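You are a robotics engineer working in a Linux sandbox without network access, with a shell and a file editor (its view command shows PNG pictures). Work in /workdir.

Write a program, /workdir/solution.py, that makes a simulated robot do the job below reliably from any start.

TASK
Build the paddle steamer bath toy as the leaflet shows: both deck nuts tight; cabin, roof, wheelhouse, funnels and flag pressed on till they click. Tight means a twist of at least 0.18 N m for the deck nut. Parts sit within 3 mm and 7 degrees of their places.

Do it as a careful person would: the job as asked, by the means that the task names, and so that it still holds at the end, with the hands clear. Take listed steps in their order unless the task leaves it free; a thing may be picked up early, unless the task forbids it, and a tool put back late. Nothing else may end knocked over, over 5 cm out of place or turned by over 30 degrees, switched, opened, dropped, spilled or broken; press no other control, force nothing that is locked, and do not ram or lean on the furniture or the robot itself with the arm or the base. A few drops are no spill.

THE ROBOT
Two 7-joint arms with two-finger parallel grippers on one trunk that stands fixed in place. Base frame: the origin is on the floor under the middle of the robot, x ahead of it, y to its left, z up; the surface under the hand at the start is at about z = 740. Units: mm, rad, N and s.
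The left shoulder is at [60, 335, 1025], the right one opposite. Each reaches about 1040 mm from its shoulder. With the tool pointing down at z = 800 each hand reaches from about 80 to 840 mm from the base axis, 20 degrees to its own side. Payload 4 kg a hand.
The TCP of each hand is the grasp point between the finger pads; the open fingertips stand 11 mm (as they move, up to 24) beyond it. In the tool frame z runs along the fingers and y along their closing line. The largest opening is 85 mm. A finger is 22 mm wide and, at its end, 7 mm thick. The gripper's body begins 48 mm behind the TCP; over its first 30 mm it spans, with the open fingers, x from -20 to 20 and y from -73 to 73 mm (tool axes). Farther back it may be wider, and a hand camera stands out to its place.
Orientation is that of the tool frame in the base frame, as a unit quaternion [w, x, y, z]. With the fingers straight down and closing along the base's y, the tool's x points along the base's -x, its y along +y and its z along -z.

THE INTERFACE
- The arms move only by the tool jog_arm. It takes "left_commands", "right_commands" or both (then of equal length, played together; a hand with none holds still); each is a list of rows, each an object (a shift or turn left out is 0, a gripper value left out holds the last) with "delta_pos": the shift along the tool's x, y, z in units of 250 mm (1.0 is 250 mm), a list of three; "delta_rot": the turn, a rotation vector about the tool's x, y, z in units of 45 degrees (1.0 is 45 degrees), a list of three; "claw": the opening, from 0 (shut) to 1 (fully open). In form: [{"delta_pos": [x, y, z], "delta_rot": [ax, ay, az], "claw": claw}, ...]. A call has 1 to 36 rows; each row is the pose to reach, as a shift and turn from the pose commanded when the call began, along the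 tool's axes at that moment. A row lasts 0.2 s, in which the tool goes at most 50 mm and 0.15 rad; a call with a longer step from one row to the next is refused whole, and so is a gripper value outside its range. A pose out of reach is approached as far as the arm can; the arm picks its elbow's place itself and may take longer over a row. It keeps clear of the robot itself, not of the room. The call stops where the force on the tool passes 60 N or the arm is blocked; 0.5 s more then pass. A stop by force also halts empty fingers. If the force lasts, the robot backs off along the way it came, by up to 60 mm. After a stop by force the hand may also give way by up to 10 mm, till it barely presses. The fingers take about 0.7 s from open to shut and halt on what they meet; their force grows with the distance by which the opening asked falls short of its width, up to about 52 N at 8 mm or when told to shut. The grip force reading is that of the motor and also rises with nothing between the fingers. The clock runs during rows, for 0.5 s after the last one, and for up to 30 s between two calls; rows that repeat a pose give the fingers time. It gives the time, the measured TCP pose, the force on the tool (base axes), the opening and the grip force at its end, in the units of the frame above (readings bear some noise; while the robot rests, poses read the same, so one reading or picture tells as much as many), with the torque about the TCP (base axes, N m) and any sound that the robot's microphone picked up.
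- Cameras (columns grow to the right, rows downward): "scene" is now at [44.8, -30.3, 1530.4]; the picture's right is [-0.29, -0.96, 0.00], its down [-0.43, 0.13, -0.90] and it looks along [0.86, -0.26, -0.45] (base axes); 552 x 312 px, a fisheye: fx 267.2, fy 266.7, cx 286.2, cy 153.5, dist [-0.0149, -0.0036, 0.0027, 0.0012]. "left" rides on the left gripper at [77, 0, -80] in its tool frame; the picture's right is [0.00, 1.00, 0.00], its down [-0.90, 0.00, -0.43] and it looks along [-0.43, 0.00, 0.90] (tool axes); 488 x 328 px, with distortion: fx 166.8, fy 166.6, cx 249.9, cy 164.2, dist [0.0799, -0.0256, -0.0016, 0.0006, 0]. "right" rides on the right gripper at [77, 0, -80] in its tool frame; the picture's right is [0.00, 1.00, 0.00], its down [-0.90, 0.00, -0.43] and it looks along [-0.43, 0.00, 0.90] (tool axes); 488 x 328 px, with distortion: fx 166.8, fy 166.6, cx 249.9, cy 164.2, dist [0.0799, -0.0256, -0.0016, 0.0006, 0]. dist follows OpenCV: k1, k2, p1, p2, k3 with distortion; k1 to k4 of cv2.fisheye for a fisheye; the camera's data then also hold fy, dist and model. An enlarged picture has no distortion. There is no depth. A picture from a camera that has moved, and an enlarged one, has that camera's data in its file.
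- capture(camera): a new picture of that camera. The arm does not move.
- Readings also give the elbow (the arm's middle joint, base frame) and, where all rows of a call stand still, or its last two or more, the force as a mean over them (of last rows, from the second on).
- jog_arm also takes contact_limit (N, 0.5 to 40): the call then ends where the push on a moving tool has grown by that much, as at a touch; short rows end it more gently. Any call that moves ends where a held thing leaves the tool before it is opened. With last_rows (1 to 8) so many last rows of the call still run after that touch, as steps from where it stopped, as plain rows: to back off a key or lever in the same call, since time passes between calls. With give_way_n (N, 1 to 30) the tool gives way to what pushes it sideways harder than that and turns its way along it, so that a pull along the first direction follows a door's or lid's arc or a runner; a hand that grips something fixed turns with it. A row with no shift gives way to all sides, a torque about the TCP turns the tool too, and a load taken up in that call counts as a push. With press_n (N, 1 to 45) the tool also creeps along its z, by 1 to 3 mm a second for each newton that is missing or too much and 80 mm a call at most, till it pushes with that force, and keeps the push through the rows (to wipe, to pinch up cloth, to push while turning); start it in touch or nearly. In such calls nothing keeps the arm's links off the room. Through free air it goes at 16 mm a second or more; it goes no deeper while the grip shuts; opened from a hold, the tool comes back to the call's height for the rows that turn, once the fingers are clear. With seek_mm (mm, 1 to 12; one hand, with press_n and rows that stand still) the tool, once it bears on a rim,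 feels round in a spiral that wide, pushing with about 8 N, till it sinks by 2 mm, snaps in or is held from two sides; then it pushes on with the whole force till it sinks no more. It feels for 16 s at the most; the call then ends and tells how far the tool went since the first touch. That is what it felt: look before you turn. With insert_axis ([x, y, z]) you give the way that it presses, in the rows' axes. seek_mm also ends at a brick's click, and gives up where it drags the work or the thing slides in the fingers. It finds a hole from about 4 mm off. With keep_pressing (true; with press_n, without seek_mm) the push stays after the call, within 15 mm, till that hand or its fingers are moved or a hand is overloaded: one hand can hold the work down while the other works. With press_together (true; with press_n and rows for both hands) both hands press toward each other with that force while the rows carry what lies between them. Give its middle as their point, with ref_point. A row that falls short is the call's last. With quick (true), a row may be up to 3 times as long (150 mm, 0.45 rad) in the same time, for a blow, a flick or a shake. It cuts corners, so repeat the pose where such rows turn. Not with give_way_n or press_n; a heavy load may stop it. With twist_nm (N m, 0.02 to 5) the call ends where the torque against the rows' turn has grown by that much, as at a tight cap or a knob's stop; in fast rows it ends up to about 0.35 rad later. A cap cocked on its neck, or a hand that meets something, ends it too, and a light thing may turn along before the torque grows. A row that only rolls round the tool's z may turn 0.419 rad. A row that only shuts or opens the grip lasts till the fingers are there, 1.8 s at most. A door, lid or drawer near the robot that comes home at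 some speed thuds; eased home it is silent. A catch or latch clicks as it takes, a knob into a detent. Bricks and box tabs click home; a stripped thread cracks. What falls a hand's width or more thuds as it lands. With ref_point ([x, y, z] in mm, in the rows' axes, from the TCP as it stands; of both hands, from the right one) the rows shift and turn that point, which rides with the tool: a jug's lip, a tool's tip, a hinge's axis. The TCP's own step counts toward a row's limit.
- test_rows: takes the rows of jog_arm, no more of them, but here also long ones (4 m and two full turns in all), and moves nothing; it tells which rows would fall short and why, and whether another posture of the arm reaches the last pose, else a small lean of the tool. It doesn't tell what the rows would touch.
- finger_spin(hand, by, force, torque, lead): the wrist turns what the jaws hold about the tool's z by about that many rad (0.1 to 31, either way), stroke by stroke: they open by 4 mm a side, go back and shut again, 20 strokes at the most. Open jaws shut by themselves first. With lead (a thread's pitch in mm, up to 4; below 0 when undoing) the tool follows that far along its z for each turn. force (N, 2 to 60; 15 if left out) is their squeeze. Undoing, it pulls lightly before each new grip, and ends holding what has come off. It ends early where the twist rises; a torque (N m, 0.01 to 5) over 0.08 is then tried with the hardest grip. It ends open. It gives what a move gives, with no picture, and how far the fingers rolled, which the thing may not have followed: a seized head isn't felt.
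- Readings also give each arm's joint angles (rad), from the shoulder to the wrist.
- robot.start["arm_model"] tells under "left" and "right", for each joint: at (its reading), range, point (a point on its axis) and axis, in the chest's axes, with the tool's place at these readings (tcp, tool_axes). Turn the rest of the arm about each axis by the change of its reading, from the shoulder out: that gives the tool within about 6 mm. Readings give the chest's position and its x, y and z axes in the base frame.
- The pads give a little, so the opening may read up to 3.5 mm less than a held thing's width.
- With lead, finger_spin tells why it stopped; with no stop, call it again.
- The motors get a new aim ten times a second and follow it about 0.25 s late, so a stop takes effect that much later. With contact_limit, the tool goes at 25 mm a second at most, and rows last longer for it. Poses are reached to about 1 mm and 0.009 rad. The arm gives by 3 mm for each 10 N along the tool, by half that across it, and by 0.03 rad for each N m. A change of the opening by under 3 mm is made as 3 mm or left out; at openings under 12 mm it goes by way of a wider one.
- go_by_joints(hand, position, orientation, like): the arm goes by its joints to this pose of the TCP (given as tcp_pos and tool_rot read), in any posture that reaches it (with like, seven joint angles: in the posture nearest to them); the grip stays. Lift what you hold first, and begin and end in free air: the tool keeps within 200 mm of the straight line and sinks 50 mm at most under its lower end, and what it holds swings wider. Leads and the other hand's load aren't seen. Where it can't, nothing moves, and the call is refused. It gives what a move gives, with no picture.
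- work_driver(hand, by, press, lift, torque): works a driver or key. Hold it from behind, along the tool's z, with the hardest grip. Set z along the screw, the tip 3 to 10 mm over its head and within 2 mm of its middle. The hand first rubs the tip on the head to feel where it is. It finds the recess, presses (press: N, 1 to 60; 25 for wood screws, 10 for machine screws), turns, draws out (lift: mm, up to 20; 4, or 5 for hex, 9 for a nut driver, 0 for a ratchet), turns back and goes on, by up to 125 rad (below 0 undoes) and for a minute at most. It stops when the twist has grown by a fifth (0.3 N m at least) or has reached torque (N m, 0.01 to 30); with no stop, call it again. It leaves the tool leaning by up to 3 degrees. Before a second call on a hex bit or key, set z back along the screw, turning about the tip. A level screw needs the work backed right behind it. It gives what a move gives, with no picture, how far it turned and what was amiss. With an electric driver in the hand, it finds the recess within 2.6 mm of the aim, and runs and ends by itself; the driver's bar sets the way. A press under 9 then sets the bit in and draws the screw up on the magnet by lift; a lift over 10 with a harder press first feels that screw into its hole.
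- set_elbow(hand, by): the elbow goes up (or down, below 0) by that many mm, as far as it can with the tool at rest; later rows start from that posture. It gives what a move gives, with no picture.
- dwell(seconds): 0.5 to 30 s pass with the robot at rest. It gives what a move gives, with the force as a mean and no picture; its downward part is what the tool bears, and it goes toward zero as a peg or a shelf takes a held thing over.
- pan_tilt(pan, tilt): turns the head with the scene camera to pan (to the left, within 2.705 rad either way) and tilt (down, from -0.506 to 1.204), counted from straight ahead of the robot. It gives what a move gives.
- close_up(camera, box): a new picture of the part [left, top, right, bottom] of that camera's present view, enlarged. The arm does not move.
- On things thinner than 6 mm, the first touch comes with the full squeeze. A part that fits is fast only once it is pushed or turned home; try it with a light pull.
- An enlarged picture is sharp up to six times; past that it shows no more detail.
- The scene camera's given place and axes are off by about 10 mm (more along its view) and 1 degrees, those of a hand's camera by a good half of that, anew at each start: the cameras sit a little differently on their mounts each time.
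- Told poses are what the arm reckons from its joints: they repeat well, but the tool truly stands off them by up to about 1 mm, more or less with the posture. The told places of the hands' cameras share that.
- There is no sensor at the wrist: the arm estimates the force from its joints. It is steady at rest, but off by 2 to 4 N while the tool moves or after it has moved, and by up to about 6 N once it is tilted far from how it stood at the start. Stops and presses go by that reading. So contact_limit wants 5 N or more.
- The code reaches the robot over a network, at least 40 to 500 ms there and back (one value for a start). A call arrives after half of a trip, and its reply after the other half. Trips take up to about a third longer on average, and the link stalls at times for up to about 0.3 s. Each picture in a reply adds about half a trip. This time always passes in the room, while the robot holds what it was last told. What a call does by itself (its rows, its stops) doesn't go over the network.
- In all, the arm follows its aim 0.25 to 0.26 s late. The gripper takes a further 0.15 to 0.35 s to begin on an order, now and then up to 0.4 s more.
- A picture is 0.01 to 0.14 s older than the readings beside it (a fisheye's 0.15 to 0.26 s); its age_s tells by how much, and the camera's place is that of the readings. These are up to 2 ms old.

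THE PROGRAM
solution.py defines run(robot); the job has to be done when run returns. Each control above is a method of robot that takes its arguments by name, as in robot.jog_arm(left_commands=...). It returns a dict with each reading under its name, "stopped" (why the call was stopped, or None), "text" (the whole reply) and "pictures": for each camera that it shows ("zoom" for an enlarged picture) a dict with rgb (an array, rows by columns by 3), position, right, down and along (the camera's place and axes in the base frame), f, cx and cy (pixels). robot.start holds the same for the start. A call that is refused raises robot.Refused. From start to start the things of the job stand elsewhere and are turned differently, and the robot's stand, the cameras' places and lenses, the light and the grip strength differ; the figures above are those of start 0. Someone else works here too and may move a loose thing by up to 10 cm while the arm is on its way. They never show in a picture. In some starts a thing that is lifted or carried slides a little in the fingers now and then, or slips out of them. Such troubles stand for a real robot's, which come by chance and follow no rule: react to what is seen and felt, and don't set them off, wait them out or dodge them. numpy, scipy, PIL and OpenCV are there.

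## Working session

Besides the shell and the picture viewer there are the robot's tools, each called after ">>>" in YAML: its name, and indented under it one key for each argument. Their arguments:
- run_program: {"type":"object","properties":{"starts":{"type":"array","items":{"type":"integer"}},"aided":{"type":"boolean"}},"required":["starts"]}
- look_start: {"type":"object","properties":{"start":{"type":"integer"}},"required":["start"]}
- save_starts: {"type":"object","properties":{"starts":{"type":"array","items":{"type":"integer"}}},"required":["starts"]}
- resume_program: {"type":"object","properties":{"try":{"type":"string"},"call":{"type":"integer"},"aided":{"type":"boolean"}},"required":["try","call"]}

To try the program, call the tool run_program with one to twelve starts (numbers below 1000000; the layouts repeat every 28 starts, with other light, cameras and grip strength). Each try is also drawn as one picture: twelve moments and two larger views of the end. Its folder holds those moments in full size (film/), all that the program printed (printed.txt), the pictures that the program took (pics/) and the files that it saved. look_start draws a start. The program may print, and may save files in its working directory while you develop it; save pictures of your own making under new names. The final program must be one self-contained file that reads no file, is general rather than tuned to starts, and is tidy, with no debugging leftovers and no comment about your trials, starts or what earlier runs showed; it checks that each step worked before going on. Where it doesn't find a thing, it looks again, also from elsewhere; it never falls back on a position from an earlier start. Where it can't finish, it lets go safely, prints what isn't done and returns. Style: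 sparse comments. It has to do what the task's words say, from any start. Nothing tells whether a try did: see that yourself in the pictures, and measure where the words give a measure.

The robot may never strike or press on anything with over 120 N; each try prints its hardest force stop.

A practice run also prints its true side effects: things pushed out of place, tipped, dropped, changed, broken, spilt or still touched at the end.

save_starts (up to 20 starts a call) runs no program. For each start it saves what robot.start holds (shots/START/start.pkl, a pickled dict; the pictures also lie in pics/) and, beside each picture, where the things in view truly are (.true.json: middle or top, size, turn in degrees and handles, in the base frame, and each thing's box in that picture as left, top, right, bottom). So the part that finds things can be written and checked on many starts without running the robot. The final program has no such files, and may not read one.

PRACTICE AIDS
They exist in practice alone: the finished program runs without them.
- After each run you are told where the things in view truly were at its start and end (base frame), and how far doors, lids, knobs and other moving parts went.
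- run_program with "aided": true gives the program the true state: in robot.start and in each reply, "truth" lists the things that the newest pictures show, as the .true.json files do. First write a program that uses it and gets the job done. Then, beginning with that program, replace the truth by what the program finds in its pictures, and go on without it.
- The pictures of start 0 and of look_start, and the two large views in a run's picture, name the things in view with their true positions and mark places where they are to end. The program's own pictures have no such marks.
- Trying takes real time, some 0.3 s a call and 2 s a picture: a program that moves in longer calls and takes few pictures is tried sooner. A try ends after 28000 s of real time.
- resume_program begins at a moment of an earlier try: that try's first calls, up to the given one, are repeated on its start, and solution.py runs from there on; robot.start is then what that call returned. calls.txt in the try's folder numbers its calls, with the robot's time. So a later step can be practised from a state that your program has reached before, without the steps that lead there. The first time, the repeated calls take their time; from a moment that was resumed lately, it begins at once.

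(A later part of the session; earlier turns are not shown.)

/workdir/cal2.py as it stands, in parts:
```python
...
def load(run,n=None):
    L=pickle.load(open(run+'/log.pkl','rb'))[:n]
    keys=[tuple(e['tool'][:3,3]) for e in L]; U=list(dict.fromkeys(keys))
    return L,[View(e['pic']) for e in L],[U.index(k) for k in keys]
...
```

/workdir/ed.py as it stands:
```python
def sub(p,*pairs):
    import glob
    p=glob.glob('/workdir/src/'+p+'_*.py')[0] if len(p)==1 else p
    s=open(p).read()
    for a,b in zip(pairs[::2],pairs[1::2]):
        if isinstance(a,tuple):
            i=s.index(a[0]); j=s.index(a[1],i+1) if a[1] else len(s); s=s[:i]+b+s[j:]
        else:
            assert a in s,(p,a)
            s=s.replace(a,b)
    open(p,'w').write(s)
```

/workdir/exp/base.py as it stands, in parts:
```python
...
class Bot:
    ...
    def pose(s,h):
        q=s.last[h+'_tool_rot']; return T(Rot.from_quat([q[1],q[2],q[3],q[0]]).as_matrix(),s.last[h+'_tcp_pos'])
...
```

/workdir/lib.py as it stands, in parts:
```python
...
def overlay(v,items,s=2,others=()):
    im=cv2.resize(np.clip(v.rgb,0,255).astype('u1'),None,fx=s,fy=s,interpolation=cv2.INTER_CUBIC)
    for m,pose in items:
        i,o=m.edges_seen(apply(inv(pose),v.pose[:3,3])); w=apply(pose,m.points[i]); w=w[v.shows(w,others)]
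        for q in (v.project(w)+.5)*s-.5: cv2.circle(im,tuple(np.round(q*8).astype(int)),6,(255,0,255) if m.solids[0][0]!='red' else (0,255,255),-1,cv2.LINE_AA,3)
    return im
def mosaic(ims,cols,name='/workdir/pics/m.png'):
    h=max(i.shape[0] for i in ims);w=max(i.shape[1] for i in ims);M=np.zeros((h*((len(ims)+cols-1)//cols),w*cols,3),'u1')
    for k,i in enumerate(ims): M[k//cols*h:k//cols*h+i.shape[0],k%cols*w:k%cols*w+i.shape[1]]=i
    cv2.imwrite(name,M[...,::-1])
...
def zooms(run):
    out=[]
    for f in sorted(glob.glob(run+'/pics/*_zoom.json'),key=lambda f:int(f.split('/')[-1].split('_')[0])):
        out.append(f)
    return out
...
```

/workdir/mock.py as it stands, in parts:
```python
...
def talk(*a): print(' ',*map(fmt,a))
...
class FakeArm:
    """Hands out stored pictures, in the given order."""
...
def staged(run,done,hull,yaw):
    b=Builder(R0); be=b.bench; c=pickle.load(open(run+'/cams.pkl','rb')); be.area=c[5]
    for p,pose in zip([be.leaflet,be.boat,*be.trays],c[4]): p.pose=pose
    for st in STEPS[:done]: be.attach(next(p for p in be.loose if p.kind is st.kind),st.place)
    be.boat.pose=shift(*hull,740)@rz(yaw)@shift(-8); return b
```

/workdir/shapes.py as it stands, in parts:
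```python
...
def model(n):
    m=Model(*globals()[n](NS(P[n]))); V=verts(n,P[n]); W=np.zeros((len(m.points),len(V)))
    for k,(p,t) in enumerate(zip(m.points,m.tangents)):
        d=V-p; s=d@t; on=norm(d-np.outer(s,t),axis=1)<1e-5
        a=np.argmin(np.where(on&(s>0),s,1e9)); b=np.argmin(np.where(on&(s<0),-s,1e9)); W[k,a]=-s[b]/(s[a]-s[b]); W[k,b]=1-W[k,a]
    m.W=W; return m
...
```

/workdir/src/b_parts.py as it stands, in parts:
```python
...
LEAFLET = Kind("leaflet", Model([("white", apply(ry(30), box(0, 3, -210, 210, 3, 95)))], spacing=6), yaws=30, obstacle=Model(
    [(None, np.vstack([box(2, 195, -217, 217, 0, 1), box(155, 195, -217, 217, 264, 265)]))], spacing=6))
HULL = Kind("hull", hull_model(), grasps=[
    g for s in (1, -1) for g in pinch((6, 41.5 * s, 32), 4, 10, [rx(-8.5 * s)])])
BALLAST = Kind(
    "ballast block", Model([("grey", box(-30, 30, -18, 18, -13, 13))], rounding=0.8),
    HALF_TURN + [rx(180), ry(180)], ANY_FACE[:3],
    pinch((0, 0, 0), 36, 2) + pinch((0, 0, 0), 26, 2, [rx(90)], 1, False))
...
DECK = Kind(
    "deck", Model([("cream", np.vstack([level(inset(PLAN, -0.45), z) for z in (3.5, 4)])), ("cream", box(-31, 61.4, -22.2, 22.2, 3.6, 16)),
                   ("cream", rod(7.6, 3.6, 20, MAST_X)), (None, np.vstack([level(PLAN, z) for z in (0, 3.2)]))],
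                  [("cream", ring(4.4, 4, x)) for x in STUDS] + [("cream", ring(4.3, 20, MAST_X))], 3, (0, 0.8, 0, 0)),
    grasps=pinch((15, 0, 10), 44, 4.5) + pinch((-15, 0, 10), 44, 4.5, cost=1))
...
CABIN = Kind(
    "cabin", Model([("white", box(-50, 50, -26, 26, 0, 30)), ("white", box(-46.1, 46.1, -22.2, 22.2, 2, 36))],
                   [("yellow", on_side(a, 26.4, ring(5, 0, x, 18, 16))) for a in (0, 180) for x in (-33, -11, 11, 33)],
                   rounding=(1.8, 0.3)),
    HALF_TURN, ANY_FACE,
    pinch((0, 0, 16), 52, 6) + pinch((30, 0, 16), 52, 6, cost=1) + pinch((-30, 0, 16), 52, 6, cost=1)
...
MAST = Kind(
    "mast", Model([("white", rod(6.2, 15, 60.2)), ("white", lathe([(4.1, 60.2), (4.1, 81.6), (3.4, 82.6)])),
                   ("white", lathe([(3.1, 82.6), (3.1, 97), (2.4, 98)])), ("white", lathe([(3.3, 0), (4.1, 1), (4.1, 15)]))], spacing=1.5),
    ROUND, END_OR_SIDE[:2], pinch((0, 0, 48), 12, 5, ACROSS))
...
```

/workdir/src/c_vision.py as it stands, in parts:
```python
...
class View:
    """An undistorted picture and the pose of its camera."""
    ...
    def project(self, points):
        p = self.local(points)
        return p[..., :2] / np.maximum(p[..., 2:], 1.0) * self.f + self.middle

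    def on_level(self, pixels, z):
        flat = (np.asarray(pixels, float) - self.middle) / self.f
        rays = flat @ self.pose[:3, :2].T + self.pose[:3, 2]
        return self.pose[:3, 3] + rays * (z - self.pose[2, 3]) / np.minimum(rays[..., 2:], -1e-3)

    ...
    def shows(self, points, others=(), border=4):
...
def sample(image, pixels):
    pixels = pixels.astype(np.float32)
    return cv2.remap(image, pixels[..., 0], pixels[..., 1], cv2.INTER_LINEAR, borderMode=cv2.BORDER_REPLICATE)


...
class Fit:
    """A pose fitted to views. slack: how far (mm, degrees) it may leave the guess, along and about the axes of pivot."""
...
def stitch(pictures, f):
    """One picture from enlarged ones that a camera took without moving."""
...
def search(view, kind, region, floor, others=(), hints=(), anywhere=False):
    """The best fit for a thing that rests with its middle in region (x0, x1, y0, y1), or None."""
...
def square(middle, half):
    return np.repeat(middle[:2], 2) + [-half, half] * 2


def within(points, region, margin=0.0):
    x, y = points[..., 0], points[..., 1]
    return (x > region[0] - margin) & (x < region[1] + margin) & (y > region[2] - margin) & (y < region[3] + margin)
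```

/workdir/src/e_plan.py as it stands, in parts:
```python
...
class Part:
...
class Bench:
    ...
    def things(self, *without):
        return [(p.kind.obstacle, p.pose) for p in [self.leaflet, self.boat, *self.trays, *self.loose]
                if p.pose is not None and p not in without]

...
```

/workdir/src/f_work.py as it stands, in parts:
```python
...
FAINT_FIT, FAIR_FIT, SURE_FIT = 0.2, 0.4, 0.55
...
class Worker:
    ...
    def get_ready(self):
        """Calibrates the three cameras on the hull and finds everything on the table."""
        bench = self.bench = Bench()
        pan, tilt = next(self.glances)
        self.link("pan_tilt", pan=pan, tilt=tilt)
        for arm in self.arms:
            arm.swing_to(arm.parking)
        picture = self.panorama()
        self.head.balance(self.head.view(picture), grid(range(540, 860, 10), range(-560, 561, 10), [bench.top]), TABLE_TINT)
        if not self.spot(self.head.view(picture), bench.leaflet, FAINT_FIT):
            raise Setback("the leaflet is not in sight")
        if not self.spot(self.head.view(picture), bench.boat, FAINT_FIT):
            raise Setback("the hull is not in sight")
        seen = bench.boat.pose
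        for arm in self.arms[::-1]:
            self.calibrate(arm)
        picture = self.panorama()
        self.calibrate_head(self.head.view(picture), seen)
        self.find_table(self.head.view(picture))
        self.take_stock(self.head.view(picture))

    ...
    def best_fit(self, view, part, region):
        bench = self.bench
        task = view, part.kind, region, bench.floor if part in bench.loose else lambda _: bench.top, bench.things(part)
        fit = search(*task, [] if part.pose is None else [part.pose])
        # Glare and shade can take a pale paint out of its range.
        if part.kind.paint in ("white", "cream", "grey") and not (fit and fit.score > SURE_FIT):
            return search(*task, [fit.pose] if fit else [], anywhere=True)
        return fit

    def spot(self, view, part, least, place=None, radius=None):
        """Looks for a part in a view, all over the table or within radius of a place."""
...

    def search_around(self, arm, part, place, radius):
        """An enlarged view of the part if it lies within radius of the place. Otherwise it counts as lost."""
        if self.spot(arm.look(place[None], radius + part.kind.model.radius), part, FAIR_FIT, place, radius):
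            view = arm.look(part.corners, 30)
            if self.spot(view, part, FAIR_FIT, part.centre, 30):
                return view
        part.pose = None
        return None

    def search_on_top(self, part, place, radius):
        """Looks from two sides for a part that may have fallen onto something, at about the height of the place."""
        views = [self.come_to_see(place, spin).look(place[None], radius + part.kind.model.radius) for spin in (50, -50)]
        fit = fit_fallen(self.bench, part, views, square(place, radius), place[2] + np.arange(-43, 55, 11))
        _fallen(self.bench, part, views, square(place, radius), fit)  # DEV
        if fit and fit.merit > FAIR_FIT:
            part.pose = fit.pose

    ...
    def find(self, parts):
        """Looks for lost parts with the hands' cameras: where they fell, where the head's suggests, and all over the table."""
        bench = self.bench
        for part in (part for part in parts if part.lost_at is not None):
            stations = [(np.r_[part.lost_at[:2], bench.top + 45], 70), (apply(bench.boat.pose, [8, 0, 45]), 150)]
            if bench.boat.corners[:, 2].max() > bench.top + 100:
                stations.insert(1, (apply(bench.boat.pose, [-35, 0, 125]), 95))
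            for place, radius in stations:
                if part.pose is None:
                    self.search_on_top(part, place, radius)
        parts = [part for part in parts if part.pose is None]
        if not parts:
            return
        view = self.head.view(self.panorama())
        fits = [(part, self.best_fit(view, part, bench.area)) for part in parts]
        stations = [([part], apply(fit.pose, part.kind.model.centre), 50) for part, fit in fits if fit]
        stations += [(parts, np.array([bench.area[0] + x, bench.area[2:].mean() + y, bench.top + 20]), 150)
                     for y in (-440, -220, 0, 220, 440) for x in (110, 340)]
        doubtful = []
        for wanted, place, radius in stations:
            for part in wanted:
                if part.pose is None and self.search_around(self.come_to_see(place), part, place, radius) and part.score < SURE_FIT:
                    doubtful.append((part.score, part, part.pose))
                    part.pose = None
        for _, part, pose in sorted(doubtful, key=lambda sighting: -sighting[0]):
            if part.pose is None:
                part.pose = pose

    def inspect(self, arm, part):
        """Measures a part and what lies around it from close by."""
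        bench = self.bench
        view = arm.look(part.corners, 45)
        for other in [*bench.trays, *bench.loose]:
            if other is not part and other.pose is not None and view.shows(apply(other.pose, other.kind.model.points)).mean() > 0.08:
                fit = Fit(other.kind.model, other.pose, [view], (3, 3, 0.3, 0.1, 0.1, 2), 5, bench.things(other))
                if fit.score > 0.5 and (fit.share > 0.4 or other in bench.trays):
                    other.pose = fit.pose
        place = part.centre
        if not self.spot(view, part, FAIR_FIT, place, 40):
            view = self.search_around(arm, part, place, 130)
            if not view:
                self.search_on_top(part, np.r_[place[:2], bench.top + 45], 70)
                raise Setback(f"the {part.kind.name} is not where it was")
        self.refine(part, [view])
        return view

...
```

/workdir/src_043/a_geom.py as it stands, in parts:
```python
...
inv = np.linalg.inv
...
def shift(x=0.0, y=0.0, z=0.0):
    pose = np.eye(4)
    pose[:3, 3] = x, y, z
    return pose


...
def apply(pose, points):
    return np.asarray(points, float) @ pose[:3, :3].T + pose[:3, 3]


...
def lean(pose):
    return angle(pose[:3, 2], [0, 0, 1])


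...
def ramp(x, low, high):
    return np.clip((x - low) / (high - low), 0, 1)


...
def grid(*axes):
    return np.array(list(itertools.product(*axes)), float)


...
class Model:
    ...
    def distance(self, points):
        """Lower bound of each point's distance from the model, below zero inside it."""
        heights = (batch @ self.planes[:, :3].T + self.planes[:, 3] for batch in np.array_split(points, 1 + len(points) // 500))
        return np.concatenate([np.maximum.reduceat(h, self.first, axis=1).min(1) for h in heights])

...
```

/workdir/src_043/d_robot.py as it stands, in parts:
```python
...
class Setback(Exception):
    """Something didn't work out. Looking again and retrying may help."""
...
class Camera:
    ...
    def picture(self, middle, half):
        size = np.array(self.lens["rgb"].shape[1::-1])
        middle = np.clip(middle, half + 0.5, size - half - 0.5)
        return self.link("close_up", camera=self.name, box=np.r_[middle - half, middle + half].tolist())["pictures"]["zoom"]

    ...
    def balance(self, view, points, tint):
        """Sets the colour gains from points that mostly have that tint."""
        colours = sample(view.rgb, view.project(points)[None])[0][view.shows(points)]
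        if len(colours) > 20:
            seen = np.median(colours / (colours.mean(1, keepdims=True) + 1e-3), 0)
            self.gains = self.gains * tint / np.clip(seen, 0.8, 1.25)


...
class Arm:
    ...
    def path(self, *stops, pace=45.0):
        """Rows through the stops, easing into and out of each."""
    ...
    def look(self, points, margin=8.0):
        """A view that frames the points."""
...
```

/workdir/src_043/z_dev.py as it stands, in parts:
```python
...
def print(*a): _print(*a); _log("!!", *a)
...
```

```bash
cd /workdir; python3 - <<'E'
from ed import sub
sub('f','''            if not self.spot(view, part, SURE_FIT):
                part.pose = None
''','''            if not self.spot(view, part, FAIR_FIT):
                part.pose = None
        for part in bench.loose:
            if part.score < SURE_FIT:
                part.pose = None
''')
E
cat > t_expo.py <<'E'
from mock import *
for s in range(400,428):
    run=glob.glob(f'/workdir/runs/04?_start{s}')[0]; z=zooms(run); out=[]
    c=pickle.load(open(run+'/cams.pkl','rb')); hull=c[4][1]; cen=apply(hull,HULL.model.centre)
    v=View(stitch([load(f) for f in z[:3]],1150)); pts=grid(range(540,860,10),range(-560,561,10),[740]); out.append(np.percentile(sample(v.rgb,v.project(pts)[None])[0][v.shows(pts)].mean(1),[50,75]))
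    for i in (3,7):
        v=View(load(z[i])); t=grid(cen[0]+np.arange(-150,150,8),cen[1]+np.arange(-150,150,8),[740]); t=t[HULL.model.distance(apply(inv(hull),t))>50]
        out.append(np.percentile(sample(v.rgb,v.project(t)[None])[0][v.shows(t)].mean(1),[50,75]))
    print(s,np.array(out).astype(int).ravel(),c[1][1],c[2][1])
E
python3 t_expo.py
```

```text
400 [175 192 183 191 186 188] [0.99 0.99 1.03] [0.95 1.   1.06]
401 [132 156 187 210 155 164] [0.92 1.   1.1 ] [0.96 1.01 1.04]
402 [175 197 157 159 190 195] [0.98 1.   1.02] [0.99 0.99 1.02]
403 [165 182 185 188 180 183] [0.98 0.99 1.03] [0.98 1.   1.02]
404 [141 155 167 173 170 175] [0.98 0.99 1.04] [0.96 1.   1.05]
405 [166 182 241 253 226 228] [0.99 1.01 0.99] [0.99 1.02 0.98]
406 [156 182 157 160 159 163] [0.94 0.99 1.09] [0.95 1.01 1.05]
407 [134 154 133 152 136 144] [0.99 1.   1.02] [1.04 0.98 0.99]
408 [152 179 167 182 168 175] [0.96 0.98 1.07] [0.99 0.99 1.03]
409 [136 162 180 205 180 186] [1.01 1.   0.99] [0.97 1.02 1.01]
410 [160 172 217 220 212 214] [0.99 1.01 0.99] [1.01 1.   0.99]
411 [158 178 163 168 165 167] [0.96 1.   1.04] [0.98 1.   1.02]
412 [174 194 197 214 197 207] [0.96 1.   1.05] [0.91 1.01 1.09]
413 [154 175 177 182 165 177] [1.   0.99 1.01] [0.99 1.   1.02]
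414 [140 159 187 194 218 224] [1. 1. 1.] [1.01 1.   0.99]
415 [153 178 192 195 199 203] [0.98 1.   1.02] [1. 1. 1.]
416 [157 178 178 186 194 198] [0.97 1.   1.03] [0.98 1.   1.02]
417 [157 185 172 202 183 216] [0.94 1.   1.07] [0.98 1.   1.02]
418 [139 173 171 229 159 168] [0.96 0.98 1.07] [1.01 0.97 1.02]
419 [110 134 166 184 166 175] [0.96 1.   1.05] [0.97 0.99 1.04]
420 [117 134 166 186 144 158] [0.94 0.99 1.08] [1.02 0.99 0.99]
421 [159 186 194 204 183 188] [1. 1. 1.] [0.95 1.02 1.04]
422 [159 188 210 236 187 202] [1. 1. 1.] [0.9  0.99 1.14]
423 [136 164 179 181 186 190] [0.97 1.01 1.03] [1. 1. 1.]
424 [133 151 185 196 192 198] [0.97 1.   1.03] [1. 1. 1.]
425 [164 189 206 209 167 170] [0.97 1.   1.04] [0.96 1.01 1.03]
426 [137 157 164 175 177 181] [1.01 0.98 1.01] [0.99 1.   1.02]
427 [216 248 189 213 202 216] [0.95 1.   1.06] [0.96 1.01 1.05]
```

```bash
cd /workdir; python3 - <<'E'
from ed import sub
sub('d','''        """Sets the colour gains from points that mostly have that tint."""''','''        """Sets the colour gains from points that mostly have that tint, and lifts a dim picture."""''',
'self.gains = self.gains * tint / np.clip(seen, 0.8, 1.25)','self.gains = self.gains * tint / np.clip(seen, 0.8, 1.25) * np.clip(125 / np.median(colours), 1, 2)')
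from mock import *
for s,i in ((414,1),(415,2),(421,1),(422,1),(423,2),(424,2)):
    c=pickle.load(open(glob.glob(f'/workdir/runs/04?_start{s}')[0]+'/cams.pkl','rb')); print(s,['%.4f'%g for g in c[i][1]])
E
(python3 t_head.py 1 401 406 412 418 427 419 420 > head.txt 2>&1; python3 t_head.py 1.3 405 412 418 400 >> head.txt 2>&1;  python3 t_head.py 0.6 407 423 418 >> head.txt 2>&1); cut -c1-200 head.txt; cat t_mc.py | head -50
```

```text
414 ['0.9983', '0.9979', '1.0035']
415 ['0.9955', '1.0000', '1.0048']
421 ['0.9959', '1.0003', '1.0043']
422 ['1.0000', '1.0000', '1.0000']
423 ['1.0013', '0.9968', '1.0012']
424 ['0.9992', '0.9995', '0.9996']
401 g1.0 [ 502 1000 -630  550] 17s deck:none(0.52,2) rudder:none(0.53,4)
406 g1.0 [ 498 1000 -580  608] 17s deck:none(0.43,5)
412 g1.0 [ 492 1000 -482  708] 16s 
418 g1.0 [ 502 1000 -578  600] 15s 
427 g1.0 [ 494 1000 -576  604] 23s block:none(0.52,2) funnel:none(0.55,4) rudder:none flag:none(0.32,10)
419 g1.0 [ 506 1000 -618  548] 18s flag:none(0.51,3)
420 g1.0 [ 504 1000 -578  600] 15s grey:WRONG(0.87,26) flag:none(0.49,2)
405 g1.3 [ 490 1000 -688  512] 27s deck:none(0.53,2) cabin:none(0.51,5) block:WRONG(0.59,36)
412 g1.3 [ 490 1000 -492  708] 25s block:none(0.42,2) rudder:none(0.52,3)
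418 g1.3 [ 502 1000 -578  610] 20s 
400 g1.3 [ 492 1000 -576  614] 28s deck:none(0.53,7) cabin:none(0.49,7) block:none(0.54,218)
407 g0.6 [ 502 1000 -476  700] 15s cabin:none(0.54,4) flag:none
423 g0.6 [ 502 1000 -480  694] 14s cabin:none(0.55,2) flag:none
418 g0.6 [ 502 1000 -578  600] 20s cabin:none(0.52,2) flag:none
from lib import *
for seed in map(int,sys.argv[1:]):
    k=seed%28; rng=np.random.default_rng(seed)
    w=true_bench(k); b=w.bench
    dx=b.trays[0].pose[0,3]-683; b.area[0]+=50*(dx>25)
    if os.environ.get('STAND'):
        d=np.array([(50*(rng.random()<0.5))-50*(dx>25), rng.choice([-100,-50,0,50,100])+10-b.area[2:].mean()])
    else: d=np.zeros(2)
    d=d+rng.uniform(-6,6,2)
    for p in [b.leaflet,b.boat,*b.trays,*b.loose]:
        if p.pose is not None: p.pose=shift(*d)@p.pose
    b.area=b.area+[d[0],0,d[1],d[1]]+rng.uniform(-6,6,4)
    out=[]; t0=time.time()
    try:
        B=b.berths(*w.arms)
        for p in b.in_the_way(B[0][0]): m=Planner(b,w.arms,p).off(B[0][0]); p.pose=m.target; out.append('clear '+p.kind.name)
        m=Planner(b,w.arms,b.boat).towards([x for x in B if not b.in_the_way(x[0])]); b.boat.pose=b.berth=m.target; out.append('hull %.1f %s'%(m.cost,m.target[:2,3].round()))
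    except (Setback,AttributeError) as e: print(seed,k,d.round(),'HULL FAIL',e,flush=True); continue
    for i,step in enumerate(STEPS):
        if i in (3,4,5,8,11): b.boat.pose=b.berth@shift(*rng.uniform(-11,11,2))@rz(rng.uniform(-6,6))
        part=next(p for p in b.loose if p.kind is step.kind); s=''
        if part.pose is None: b.attach(part,step.place); continue
        try:
            for n in range(4):
                seat=b.boat.pose@step.place
                m=Planner(b,w.arms,part).towards([(seat, 0)] + [(seat @ a, 2 + turn_between(a, np.eye(4)) / 180) for a in step.askew])
                s+=' %s%.0f(%.0f>%.0f)'%(m.arm.name[0],m.cost,180-lean(part.pose@m.grasp.tool),180-lean(m.target@m.grasp.tool)); part.pose=m.target
                if m.final: break
            else: s+=' LOOP'
        except (Setback,AttributeError): s+=' FAIL'
        if n>1 or 'FAIL' in s: out.append(step.kind.name.split()[-1][:6]+s)
        try:
            def touch(arms,pt,keep=()):
                sp=Part(SPOT); sp.pose=shift(*apply(b.boat.pose,pt))@shift(z=8); m=Planner(b,arms,sp,keep_off=keep).straight_to(sp.pose); t=180-lean(sp.pose@m.grasp.tool)
                if m.cost>4: out.append('touch %s %.0f/%.1f'%(step.kind.name[-5:],t,m.cost))
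            if 'FAIL' in s or 'LOOP' in s: part.pose=seat
            if step.askew: Planner(b,w.arms,part,45).straight_to(seat).cost
            if step.fastening=='click': touch(w.arms,apply(step.place,[0,0,step.kind.model.corners[:,2].max()]))
            if step.fastening=='screw':
                far=[MAST_X,0,62] if step.place[0,3]>0 else [102,0,62]; h=w.arms[0 if apply(b.boat.pose,far)[1]>part.centre[1] else 1]
                touch([h],far,[lathe([(r, z) for r in (60, 100, 140) for z in range(80, 400, 15)]) + part.centre]); Planner(b,[h.other],part,4).straight_to(part.pose).cost
        except (Setback,AttributeError) as e: out.append('AFTER FAIL '+step.kind.name)
        b.attach(part,step.place)
    print(seed,k,d.round(),'%.0fs'%(time.time()-t0),' | '.join(out),flush=True)
```

```bash
cd /workdir; cat > t_fp.py <<'E'
"""False sightings of parts that are already on the boat, in late hand views."""
import lib; from mock import *
from multiprocessing import Pool
END={400:(646,22,-90.4),402:(605,-3,-106.3),405:(630,-76,-76.5),407:(610,89,-122.6),409:(568,-57,-91.2),411:(583,16,-91),413:(609,-9,-122.4),414:(667,115,-121),417:(604,30,-116),421:(599,89,-91.7),424:(636,-15,-81)}
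def job(s):
    run=glob.glob(f'/workdir/runs/04?_start{s}')[0]; b=staged(run,12,END[s][:2],END[s][2]); be=b.bench; out=[]
    ns=[int(os.path.basename(f).split('_')[0]) for f in zooms(run)]
    ns=ns[-60:] if s!=424 else [n for n in ns if 772<n<960]
    k=0
    for n in ns:
        p=pic(run,n)
        if p['position'][2]>1400 or p['f']>560: continue
        v=FakeArm(run,0 if p['position'][1]>0 else 1,[n]).look(); place=v.on_level(v.size/2,750)
        if be.boat.kind.model.distance(apply(inv(be.boat.pose),place)[None])[0]<40 or not within(place,be.area): continue
        k+=1
        if k>(16 if s==424 else 2): break
        r=[]
        for kind in (BALLAST,DECK,CABIN,MAST):
            for anyw in (False,True):
                f=search(v,kind,square(place,100),be.floor,be.things(),anywhere=anyw); r.append(f.score*ramp(f.share,0,.5) if f else 0)
        out.append(f'{s}/{n} f{p["f"]:.0f} {np.array(r)}')
    return '\n'.join(out)
with Pool(2) as P:
    for r in P.imap(job,[424]+[s for s in END if s!=424]): print(r,flush=True)
E
time python3 t_fp.py
```

```text
424/798 f230 [0.   0.17 0.   0.   0.   0.39 0.   0.43]
424/801 f230 [0.   0.   0.   0.   0.   0.   0.   0.21]
424/804 f232 [0.   0.   0.   0.   0.   0.24 0.   0.41]
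424/808 f230 [0.   0.   0.   0.   0.   0.   0.   0.65]
424/816 f231 [0.   0.   0.   0.   0.26 0.27 0.65 0.62]
424/821 f234 [0.41 0.41 0.05 0.   0.42 0.42 0.43 0.44]
424/824 f234 [0.47 0.56 0.   0.   0.44 0.41 0.75 0.78]
424/827 f235 [0.4  0.4  0.   0.   0.44 0.44 0.48 0.54]
424/830 f233 [0.46 0.46 0.   0.   0.45 0.45 0.38 0.41]
424/858 f231 [0.   0.   0.08 0.   0.   0.39 0.   0.4 ]
424/861 f231 [0.  0.  0.  0.  0.  0.  0.  0.2]
424/864 f230 [0.   0.   0.07 0.11 0.   0.24 0.   0.41]
424/867 f231 [0.   0.   0.   0.   0.   0.29 0.   0.31]
424/873 f230 [0.   0.   0.   0.   0.32 0.28 0.68 0.69]
424/878 f232 [0.42 0.42 0.   0.   0.43 0.43 0.41 0.48]
424/881 f234 [0.54 0.54 0.   0.   0.45 0.43 0.73 0.72]
400/733 f471 [0 0 0 0 0 0 0 0]
400/736 f467 [0.   0.   0.   0.   0.   0.   0.   0.08]
402/692 f360 [0.   0.14 0.   0.   0.   0.11 0.62 0.62]
402/696 f415 [0.28 0.34 0.   0.   0.   0.22 0.58 0.57]
405/850 f402 [0.   0.   0.   0.03 0.   0.27 0.   0.02]
405/866 f400 [0 0 0 0 0 0 0 0]
407/807 f486 [0.   0.   0.   0.   0.   0.   0.   0.03]
407/817 f304 [0.53 0.52 0.   0.   0.   0.   0.   0.  ]
409/740 f508 [0.   0.   0.   0.   0.   0.28 0.   0.19]
409/813 f465 [0.   0.   0.   0.02 0.   0.11 0.   0.16]
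411/752 f462 [0.   0.   0.   0.   0.   0.22 0.   0.23]
411/784 f217 [0.   0.67 0.   0.   0.   0.48 0.   0.  ]
413/759 f474 [0.   0.   0.   0.   0.   0.   0.   0.23]
413/772 f540 [0.36 0.69 0.   0.   0.39 0.26 0.32 0.33]
414/763 f485 [0.   0.   0.   0.   0.   0.   0.   0.11]
414/779 f468 [0.   0.   0.   0.   0.   0.   0.   0.26]
417/758 f431 [0 0 0 0 0 0 0 0]
417/775 f421 [0.   0.   0.   0.   0.   0.28 0.   0.17]
421/768 f500 [0.   0.   0.   0.   0.   0.   0.   0.05]
421/808 f322 [0.48 0.5  0.29 0.25 0.24 0.23 0.51 0.46]
real	1m57.037s
user	3m31.736s
sys	0m0.926s
```

```bash
cd /workdir; cat > t_fp2.py <<'E'
import lib; from mock import *
END={400:(646,22,-90.4),402:(605,-3,-106.3),405:(630,-76,-76.5),407:(610,89,-122.6),409:(568,-57,-91.2),411:(583,16,-91),413:(609,-9,-122.4),414:(667,115,-121),417:(604,30,-116),421:(599,89,-91.7),424:(636,-15,-81)}
ims=[]
for s,n,kind in ((411,784,BALLAST),(413,772,BALLAST),(424,824,BALLAST),(407,817,BALLAST),(424,824,MAST),(424,808,MAST),(402,692,MAST),(424,816,MAST),(424,798,MAST)):
    run=glob.glob(f'/workdir/runs/04?_start{s}')[0]; b=staged(run,12,END[s][:2],END[s][2]); be=b.bench; p=pic(run,n)
    v=FakeArm(run,0 if p['position'][1]>0 else 1,[n]).look(); place=v.on_level(v.size/2,750)
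    f=search(v,kind,square(place,100),be.floor,be.things(),anywhere=True); talk(s,n,f.score,f.share,f.contrast,f.evidence,f.pose); ims.append(overlay(v,[(kind.model,f.pose)],1))
mosaic(ims,3)
E
python3 t_fp2.py
```

```text
  411 784 0.67 0.56 0.68 50.63 <715.1 -150.1 757.9 h -20 88 70>
  413 772 0.84 0.41 0.19 40.40 <661.9 192.8 762.7 h 100 86 -170>
  424 824 0.56 1.00 0.34 40.95 <795.1 192.4 753.4 h -3 0 -50>
  407 817 0.58 0.45 0.23 31.97 <785.3 55.6 753.0 h 23 1 40>
  424 824 0.82 0.47 0.41 45.85 <891.7 162.6 743.9 h -97 87 -95>
  424 808 0.65 0.50 0.16 25.55 <898.2 -184.7 739.8 h -2 11 -70>
  402 692 0.62 0.94 0.58 33.82 <732.2 -447.7 744.1 h -0 0 143>
  424 816 0.62 0.61 0.36 35.03 <888.4 -38.7 746.0 h 121 90 93>
  424 798 0.43 0.82 0.17 15.81 <505.0 -341.9 750.1 h -56 90 -93>
```

View /workdir/pics/m.png

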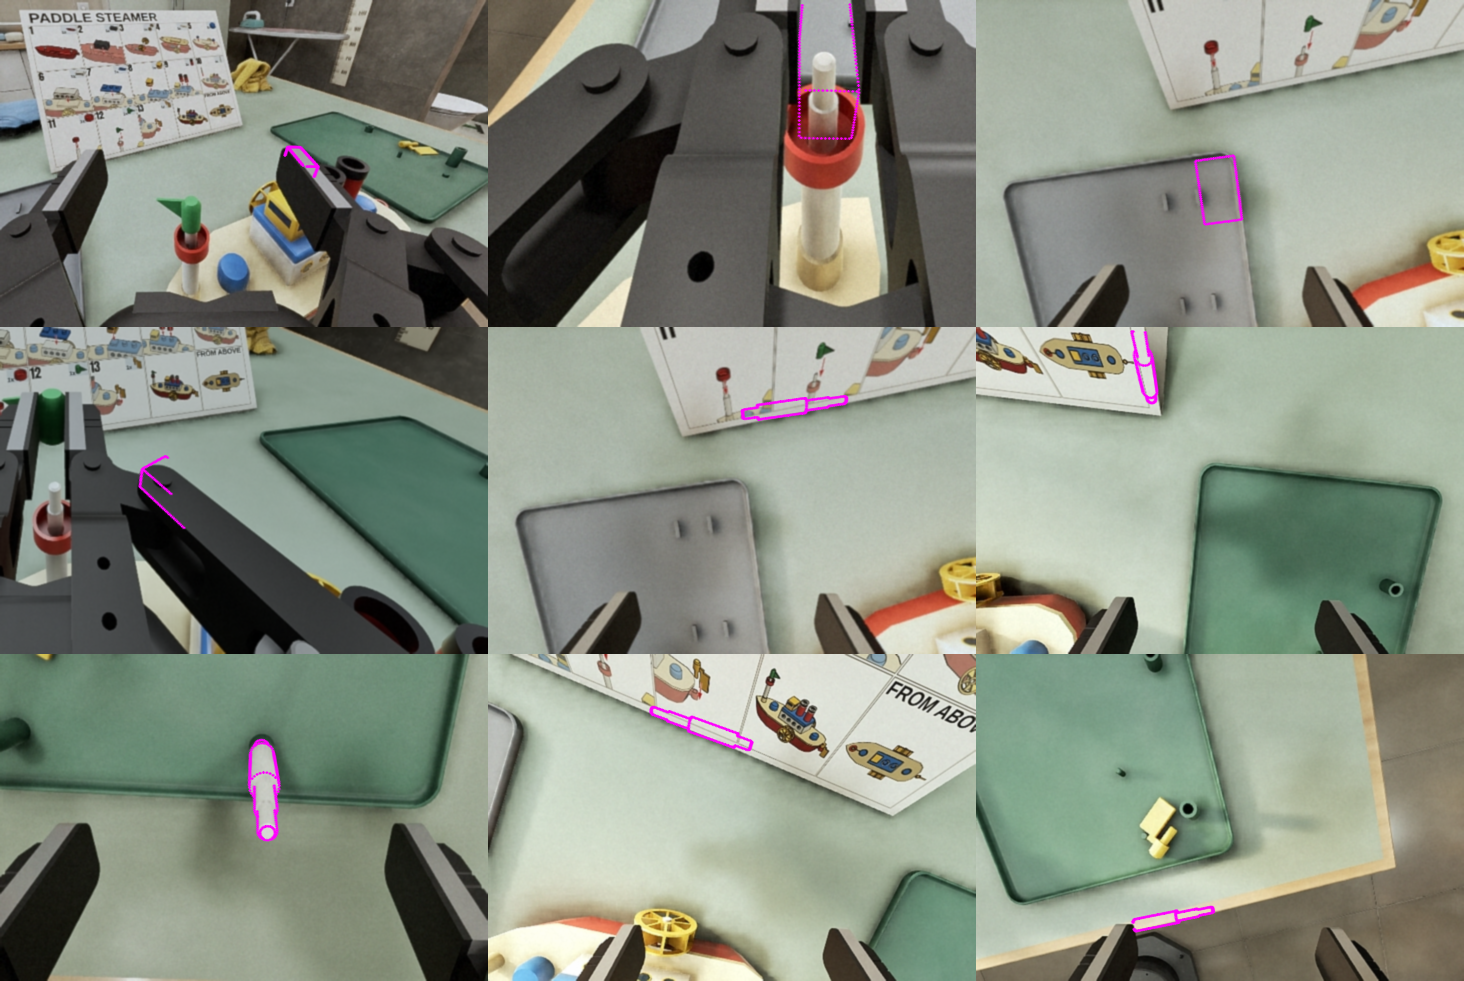

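```bash
cd /workdir; python3 - <<'E'
from ed import sub
sub('f',('        task = view, part.kind, region','        fit = search(*task, [] if'),'''        others = bench.things(part)
        if part in bench.loose and part.kind.paint == LEAFLET.paint:
            others.append((LEAFLET.obstacle, bench.leaflet.pose @ shift(-20)))
        task = view, part.kind, region, bench.floor if part in bench.loose else lambda _: bench.top, others
''',
('    def search_around','            view = arm.look(part.corners, 30)'),'''    def refit_others(self, view, part):
        bench = self.bench
        for other in [*bench.trays, *bench.loose]:
            if other is not part and other.pose is not None and view.shows(apply(other.pose, other.kind.model.points)).mean() > 0.08:
                fit = Fit(other.kind.model, other.pose, [view], (3, 3, 0.3, 0.1, 0.1, 2), 5, bench.things(other))
                if fit.score > 0.5 and (fit.share > 0.4 or other in bench.trays):
                    other.pose = fit.pose

    def search_around(self, arm, part, place, radius):
        """An enlarged view of the part if it lies within radius of the place. Otherwise it counts as lost."""
        view = arm.look(place[None], radius + part.kind.model.radius)
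        self.refit_others(view, part)
        if self.spot(view, part, FAIR_FIT, place, radius):
''',
('        bench = self.bench\n        view = arm.look(part.corners, 45)','        if not self.spot(view, part, FAIR_FIT, place, 40)'),'''        view, place = arm.look(part.corners, 45), part.centre
        self.refit_others(view, part)
''','self.search_on_top(part, np.r_[place[:2], bench.top + 45], 70)','self.search_on_top(part, np.r_[place[:2], self.bench.top + 45], 70)',
'part, place, radius) and part.score < SURE_FIT:','part, place, radius) and part.score < SURE_FIT + 0.05:')
E
cat > t_fp3.py <<'E'
import lib; from mock import *
run='/workdir/runs/043_start424'; ims=[]
for n in (798,804,808,816,821,824,827,830,873,878,881):
    b=staged(run,12,(636,-15),-81); be=b.bench; p=pic(run,n)
    v=FakeArm(run,0 if p['position'][1]>0 else 1,[n]).look(); place=v.on_level(v.size/2,750); r=[]
    for kind in (BALLAST,CABIN,MAST):
        part=Part(kind); be.loose.append(part); t=be.trays[1].pose; b.refit_others(v,part)
        f=b.best_fit(v,part,square(place,150)); be.loose.remove(part); r.append('%s %.2f %s'%(kind.name,f.score*ramp(f.share,0,.5),f.pose[:2,3].round()) if f else '-')
    print(n,r,be.trays[1].pose[:2,3],flush=True)
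print(be.leaflet.pose[:3,3],lean(be.leaflet.pose))
E
time python3 t_fp3.py
```

```text
798 ['ballast block 0.41 [ 458. -376.]', 'cabin 0.38 [ 528. -409.]', 'mast 0.44 [ 504. -340.]'] [696.45 294.85]
804 ['ballast block 0.49 [ 463. -180.]', 'cabin 0.20 [ 480. -208.]', 'mast 0.42 [ 503. -247.]'] [696.45 294.85]
808 ['-', 'cabin 0.12 [ 730. -211.]', 'mast 0.43 [ 894. -189.]'] [696.45 294.85]
816 ['-', 'cabin 0.11 [827.  82.]', '-'] [691.87 304.36]
821 ['ballast block 0.40 [565. 216.]', 'cabin 0.42 [597. 210.]', 'mast 0.43 [561. 191.]'] [693.46 299.32]
824 ['ballast block 0.56 [795. 193.]', 'cabin 0.45 [775. 201.]', 'mast 0.44 [730. 184.]'] [692.27 297.94]
827 ['ballast block 0.40 [568. 388.]', 'cabin 0.44 [584. 364.]', 'mast 0.48 [503. 294.]'] [693.21 296.7 ]
830 ['ballast block 0.47 [820. 378.]', 'cabin 0.45 [806. 355.]', 'mast 0.32 [828. 364.]'] [691.53 295.46]
873 ['-', 'cabin 0.10 [827.  82.]', 'mast 0.22 [721. -29.]'] [692.27 305.14]
878 ['ballast block 0.40 [576. 203.]', 'cabin 0.43 [597. 210.]', 'mast 0.45 [762. 184.]'] [693.42 299.09]
881 ['ballast block 0.54 [798. 192.]', 'cabin 0.46 [774. 201.]', 'mast 0.40 [813. 177.]'] [691.99 297.87]
[882.76  13.32 740.3 ] 0.7917078936927853
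real	2m39.624s
user	2m38.910s
sys	0m0.699s
```

```bash
cd /workdir; python3 - <<'E'
from ed import sub
sub('f','FAINT_FIT, FAIR_FIT, SURE_FIT = 0.2, 0.4, 0.55','FAINT_FIT, FAIR_FIT, GOOD_FIT, CLEAR_FIT = 0.2, 0.4, 0.55, 0.6','part.score < SURE_FIT + 0.05','part.score < CLEAR_FIT','SURE_FIT','GOOD_FIT',
'''            part.failed_grasps.append(tool)
            raise Setback(f"the fingers missed''','''            part.failed_grasps.append(tool)
            if arm.opening < 2 and part.score < CLEAR_FIT and part.seat is None and part in self.bench.loose:
                part.pose = None
            raise Setback(f"the fingers missed''')
E
grep -n SURE_FIT src/*.py exp/stress.py exp/drop.py; cat src/z_dev.py; (timeout 250 python3 t_mc.py 5 7 12 > mc_a.txt 2>&1 &) ; timeout 250 python3 t_mc.py 3 18 22; cat mc_a.txt
```

```text
import pickle as _pickle, re as _re, traceback as _tb, time as _time, sys as _sys
TRIES = 4
_LOG = dict(fits=[], n=0, t=0.0, states=[])
_out = open("log.txt", "w"); _print = print
def _log(*a, **k): _print(*a, file=_out, flush=True)
def print(*a): _print(*a); _log("!!", *a)
def _fmt(x):
    if isinstance(x, np.ndarray) and x.shape == (4, 4):
        e = Rotation.from_matrix(x[:3, :3]).as_rotvec(degrees=True) if turn_between(x, np.eye(4)) < 15 else [heading(x[:3, 0]), lean(x), heading(x[:3, 2])]
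        return "<%.1f %.1f %.1f %s %.1f %.1f %.1f>" % (*x[:3, 3], "r" if turn_between(x, np.eye(4)) < 15 else "h", *e)
    if isinstance(x, (np.ndarray, list, tuple)): return "[" + " ".join(_fmt(v) for v in x) + "]"
    if isinstance(x, (float, np.floating)): return "%.2f" % x if abs(x) < 20 else "%.1f" % x
    return str(x)
def note(*a): _log("#%d" % (len(_LOG["fits"]) - 1), *map(_fmt, a))
_call = Link.__call__
def _dev_call(self, control, **a):
    r = _call(self, control, **a); _LOG["calls"] = _LOG.get("calls", 0) + 1
    if control == "close_up":
        r["pictures"]["zoom"]["index"] = _LOG["n"]; _LOG["n"] += 1; return r
    if control == "capture": return r
    h = a.get("hand") or ("left" if "left_commands" in a else "right")
    text = " | ".join(l for l in r["text"].split("\n") if l.strip() and not _re.match(r"(time|left_|right_|chest|head pan|truth|left joints allow|right joints allow)", l))
    if control == "test_rows":
        if "fall short" in text: _log("   test", text[:400])
        return r
    text = _re.sub(r"stopped in row (\d+) \(\w+ hand\): the force on the tool changed by as much as was asked[^|]*", r"TOUCH", text)
    _log("  c%d" % _LOG["calls"], control[:3], h[0], *[f"{k[:7]}={_fmt(v)}" for k, v in a.items() if "commands" not in k and k not in ("hand", "position", "orientation", "like", "insert_axis")],
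          "%.1f %.1f %.1f" % tuple(r[h + "_tcp_pos"]), "F %.0f %.0f %.0f" % tuple(r[h + "_wrist_force"]), "o", r[h + "_opening"], "%.0f" % r[h + "_gripper_force"], *(["q7", r[h + "_joint angles"][6]] if control == "finger_spin" else []), text[:520])
    return r
Link.__call__ = _dev_call
_view = View.__init__
def _dev_view(self, picture, mount=np.eye(4), gains=1.0):
    _view(self, picture, mount, gains); self.src = (picture.get("index"), mount, gains)
View.__init__ = _dev_view
_fit = Fit.__init__
def _dev_fit(self, model, guess, views, slack, reach=6.0, others=(), pivot=None):
    _fit(self, model, guess, views, slack, reach, others, pivot); self.guess = guess
    if _sys._getframe(1).f_code.co_name not in ("search", "<listcomp>", "<genexpr>", "attempt", "fit_fallen"): _keep(self, 2)
def _keep(self, depth=1):
    model, views, slack, reach, others, pivot = self.task; guess = self.guess
    _LOG["fits"].append(dict(by=_sys._getframe(depth).f_code.co_name, call=_LOG.get("calls"), model=model.__dict__, guess=guess, slack=slack, reach=reach, pivot=pivot, pose=self.pose, score=self.score, share=self.share,
                             others=[(m.__dict__, p) for m, p in others], views=[(*v.src, [(m.__dict__, p) for m, p in v.blockers]) for v in views]))
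Fit.__init__ = _dev_fit
_improved = Fit.improved
def _dev_improved(self, *a):
    f = _improved(self, *a)
    if f is not self and _sys._getframe(1).f_code.co_name not in ("improved", "<genexpr>"): _keep(f, 2)
    return f
Fit.improved = _dev_improved
_search = search
def search(*a):
    f = _search(*a)
    if f and _sys._getframe(1).f_code.co_name != "fit_fallen": _keep(f)
    return f
def _fallen(be, part, views, region, fit):
    _LOG.setdefault("fallen", []).append(dict(kind=part.kind.name, index=be.loose.index(part), built=len(be.built) - 1, region=region, area=be.area,
        fixed=[p.pose for p in [be.leaflet, be.boat, *be.trays]], loose=[(p.kind.name, p.pose) for p in be.loose],
        views=[(*v.src, [(m.__dict__, p) for m, p in v.blockers]) for v in views]))
    if fit: _keep(fit)
    note("FALLEN", part.kind.name, *([fit.score, fit.share, fit.pose] if fit else []))
_RESUME = globals().get("_RESUME")
def _cams(b): return [b.head] + [a.camera for a in b.arms]
def checkpoint(b, left):
    left -= 1
    if left > 15: return
    be = b.bench
    st = dict(left=left, berth=be.berth, catches=b.link.catches, call=_LOG.get("calls"), area=be.area, fixed=[p.pose for p in [be.leaflet, be.boat, *be.trays]], loose=[(p.kind.name, p.pose) for p in be.loose],
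              cams=[(c.mount, c.gains, {k: (v.shape if k == "rgb" else v) for k, v in c.lens.items()}) for c in _cams(b)])
    _LOG["states"].append(st); _log("CHECKPOINT", 14 - left, "call", _LOG.get("calls"), "t", b.link.state.get("time"))
def resumed(b, jobs):
    st = _RESUME
    if not st: return jobs
    be = b.bench; be.area = np.array(st["area"]); _LOG["calls"] = st["call"]
    for step in STEPS[:max(0, 14 - st["left"])]: be.attach(next(p for p in be.loose if p.kind is step.kind), step.place)
    for p, pose in zip([be.leaflet, be.boat, *be.trays] + be.loose, st["fixed"] + [q for _, q in st["loose"]]): p.pose = None if pose is None else np.array(pose)
    for c, (m, g, lens) in zip(_cams(b), st["cams"]): c.mount, c.gains, c.lens = np.array(m), np.array(g), dict(lens, rgb=np.zeros(lens["rgb"]))
    be.berth = st.get("berth", be.boat.pose)
    b.link.catches = st.get("catches", sum(s.fastening == "click" for s in STEPS[:max(0, 14 - st["left"])]))
    return jobs[-st["left"] - 1:]
_run = run
def run(robot):
    if _RESUME: robot.start["pictures"] = dict(left=0, right=0, scene=0)
    try: _run(robot)
    except Exception: _log(_tb.format_exc()); raise
    finally:
        _pickle.dump(_LOG, open("log.pkl", "wb")); import resource; _log("cpu", round(_time.process_time()), "MB", resource.getrusage(0).ru_maxrss // 1024)
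3 3 [-5. -3.] 25s hull 5.3 [628. 134.]
18 18 [-1.  3.] 12s hull 2.6 [595. -27.]
22 22 [-2. -4.] 18s hull 7.0 [657. 109.]
5 5 [4. 4.] 20s hull 5.9 [618. 160.]
7 7 [2. 5.] 16s hull 5.9 [619.  36.]
12 12 [-3.  5.] 19s hull 5.7 [607.  63.]
```

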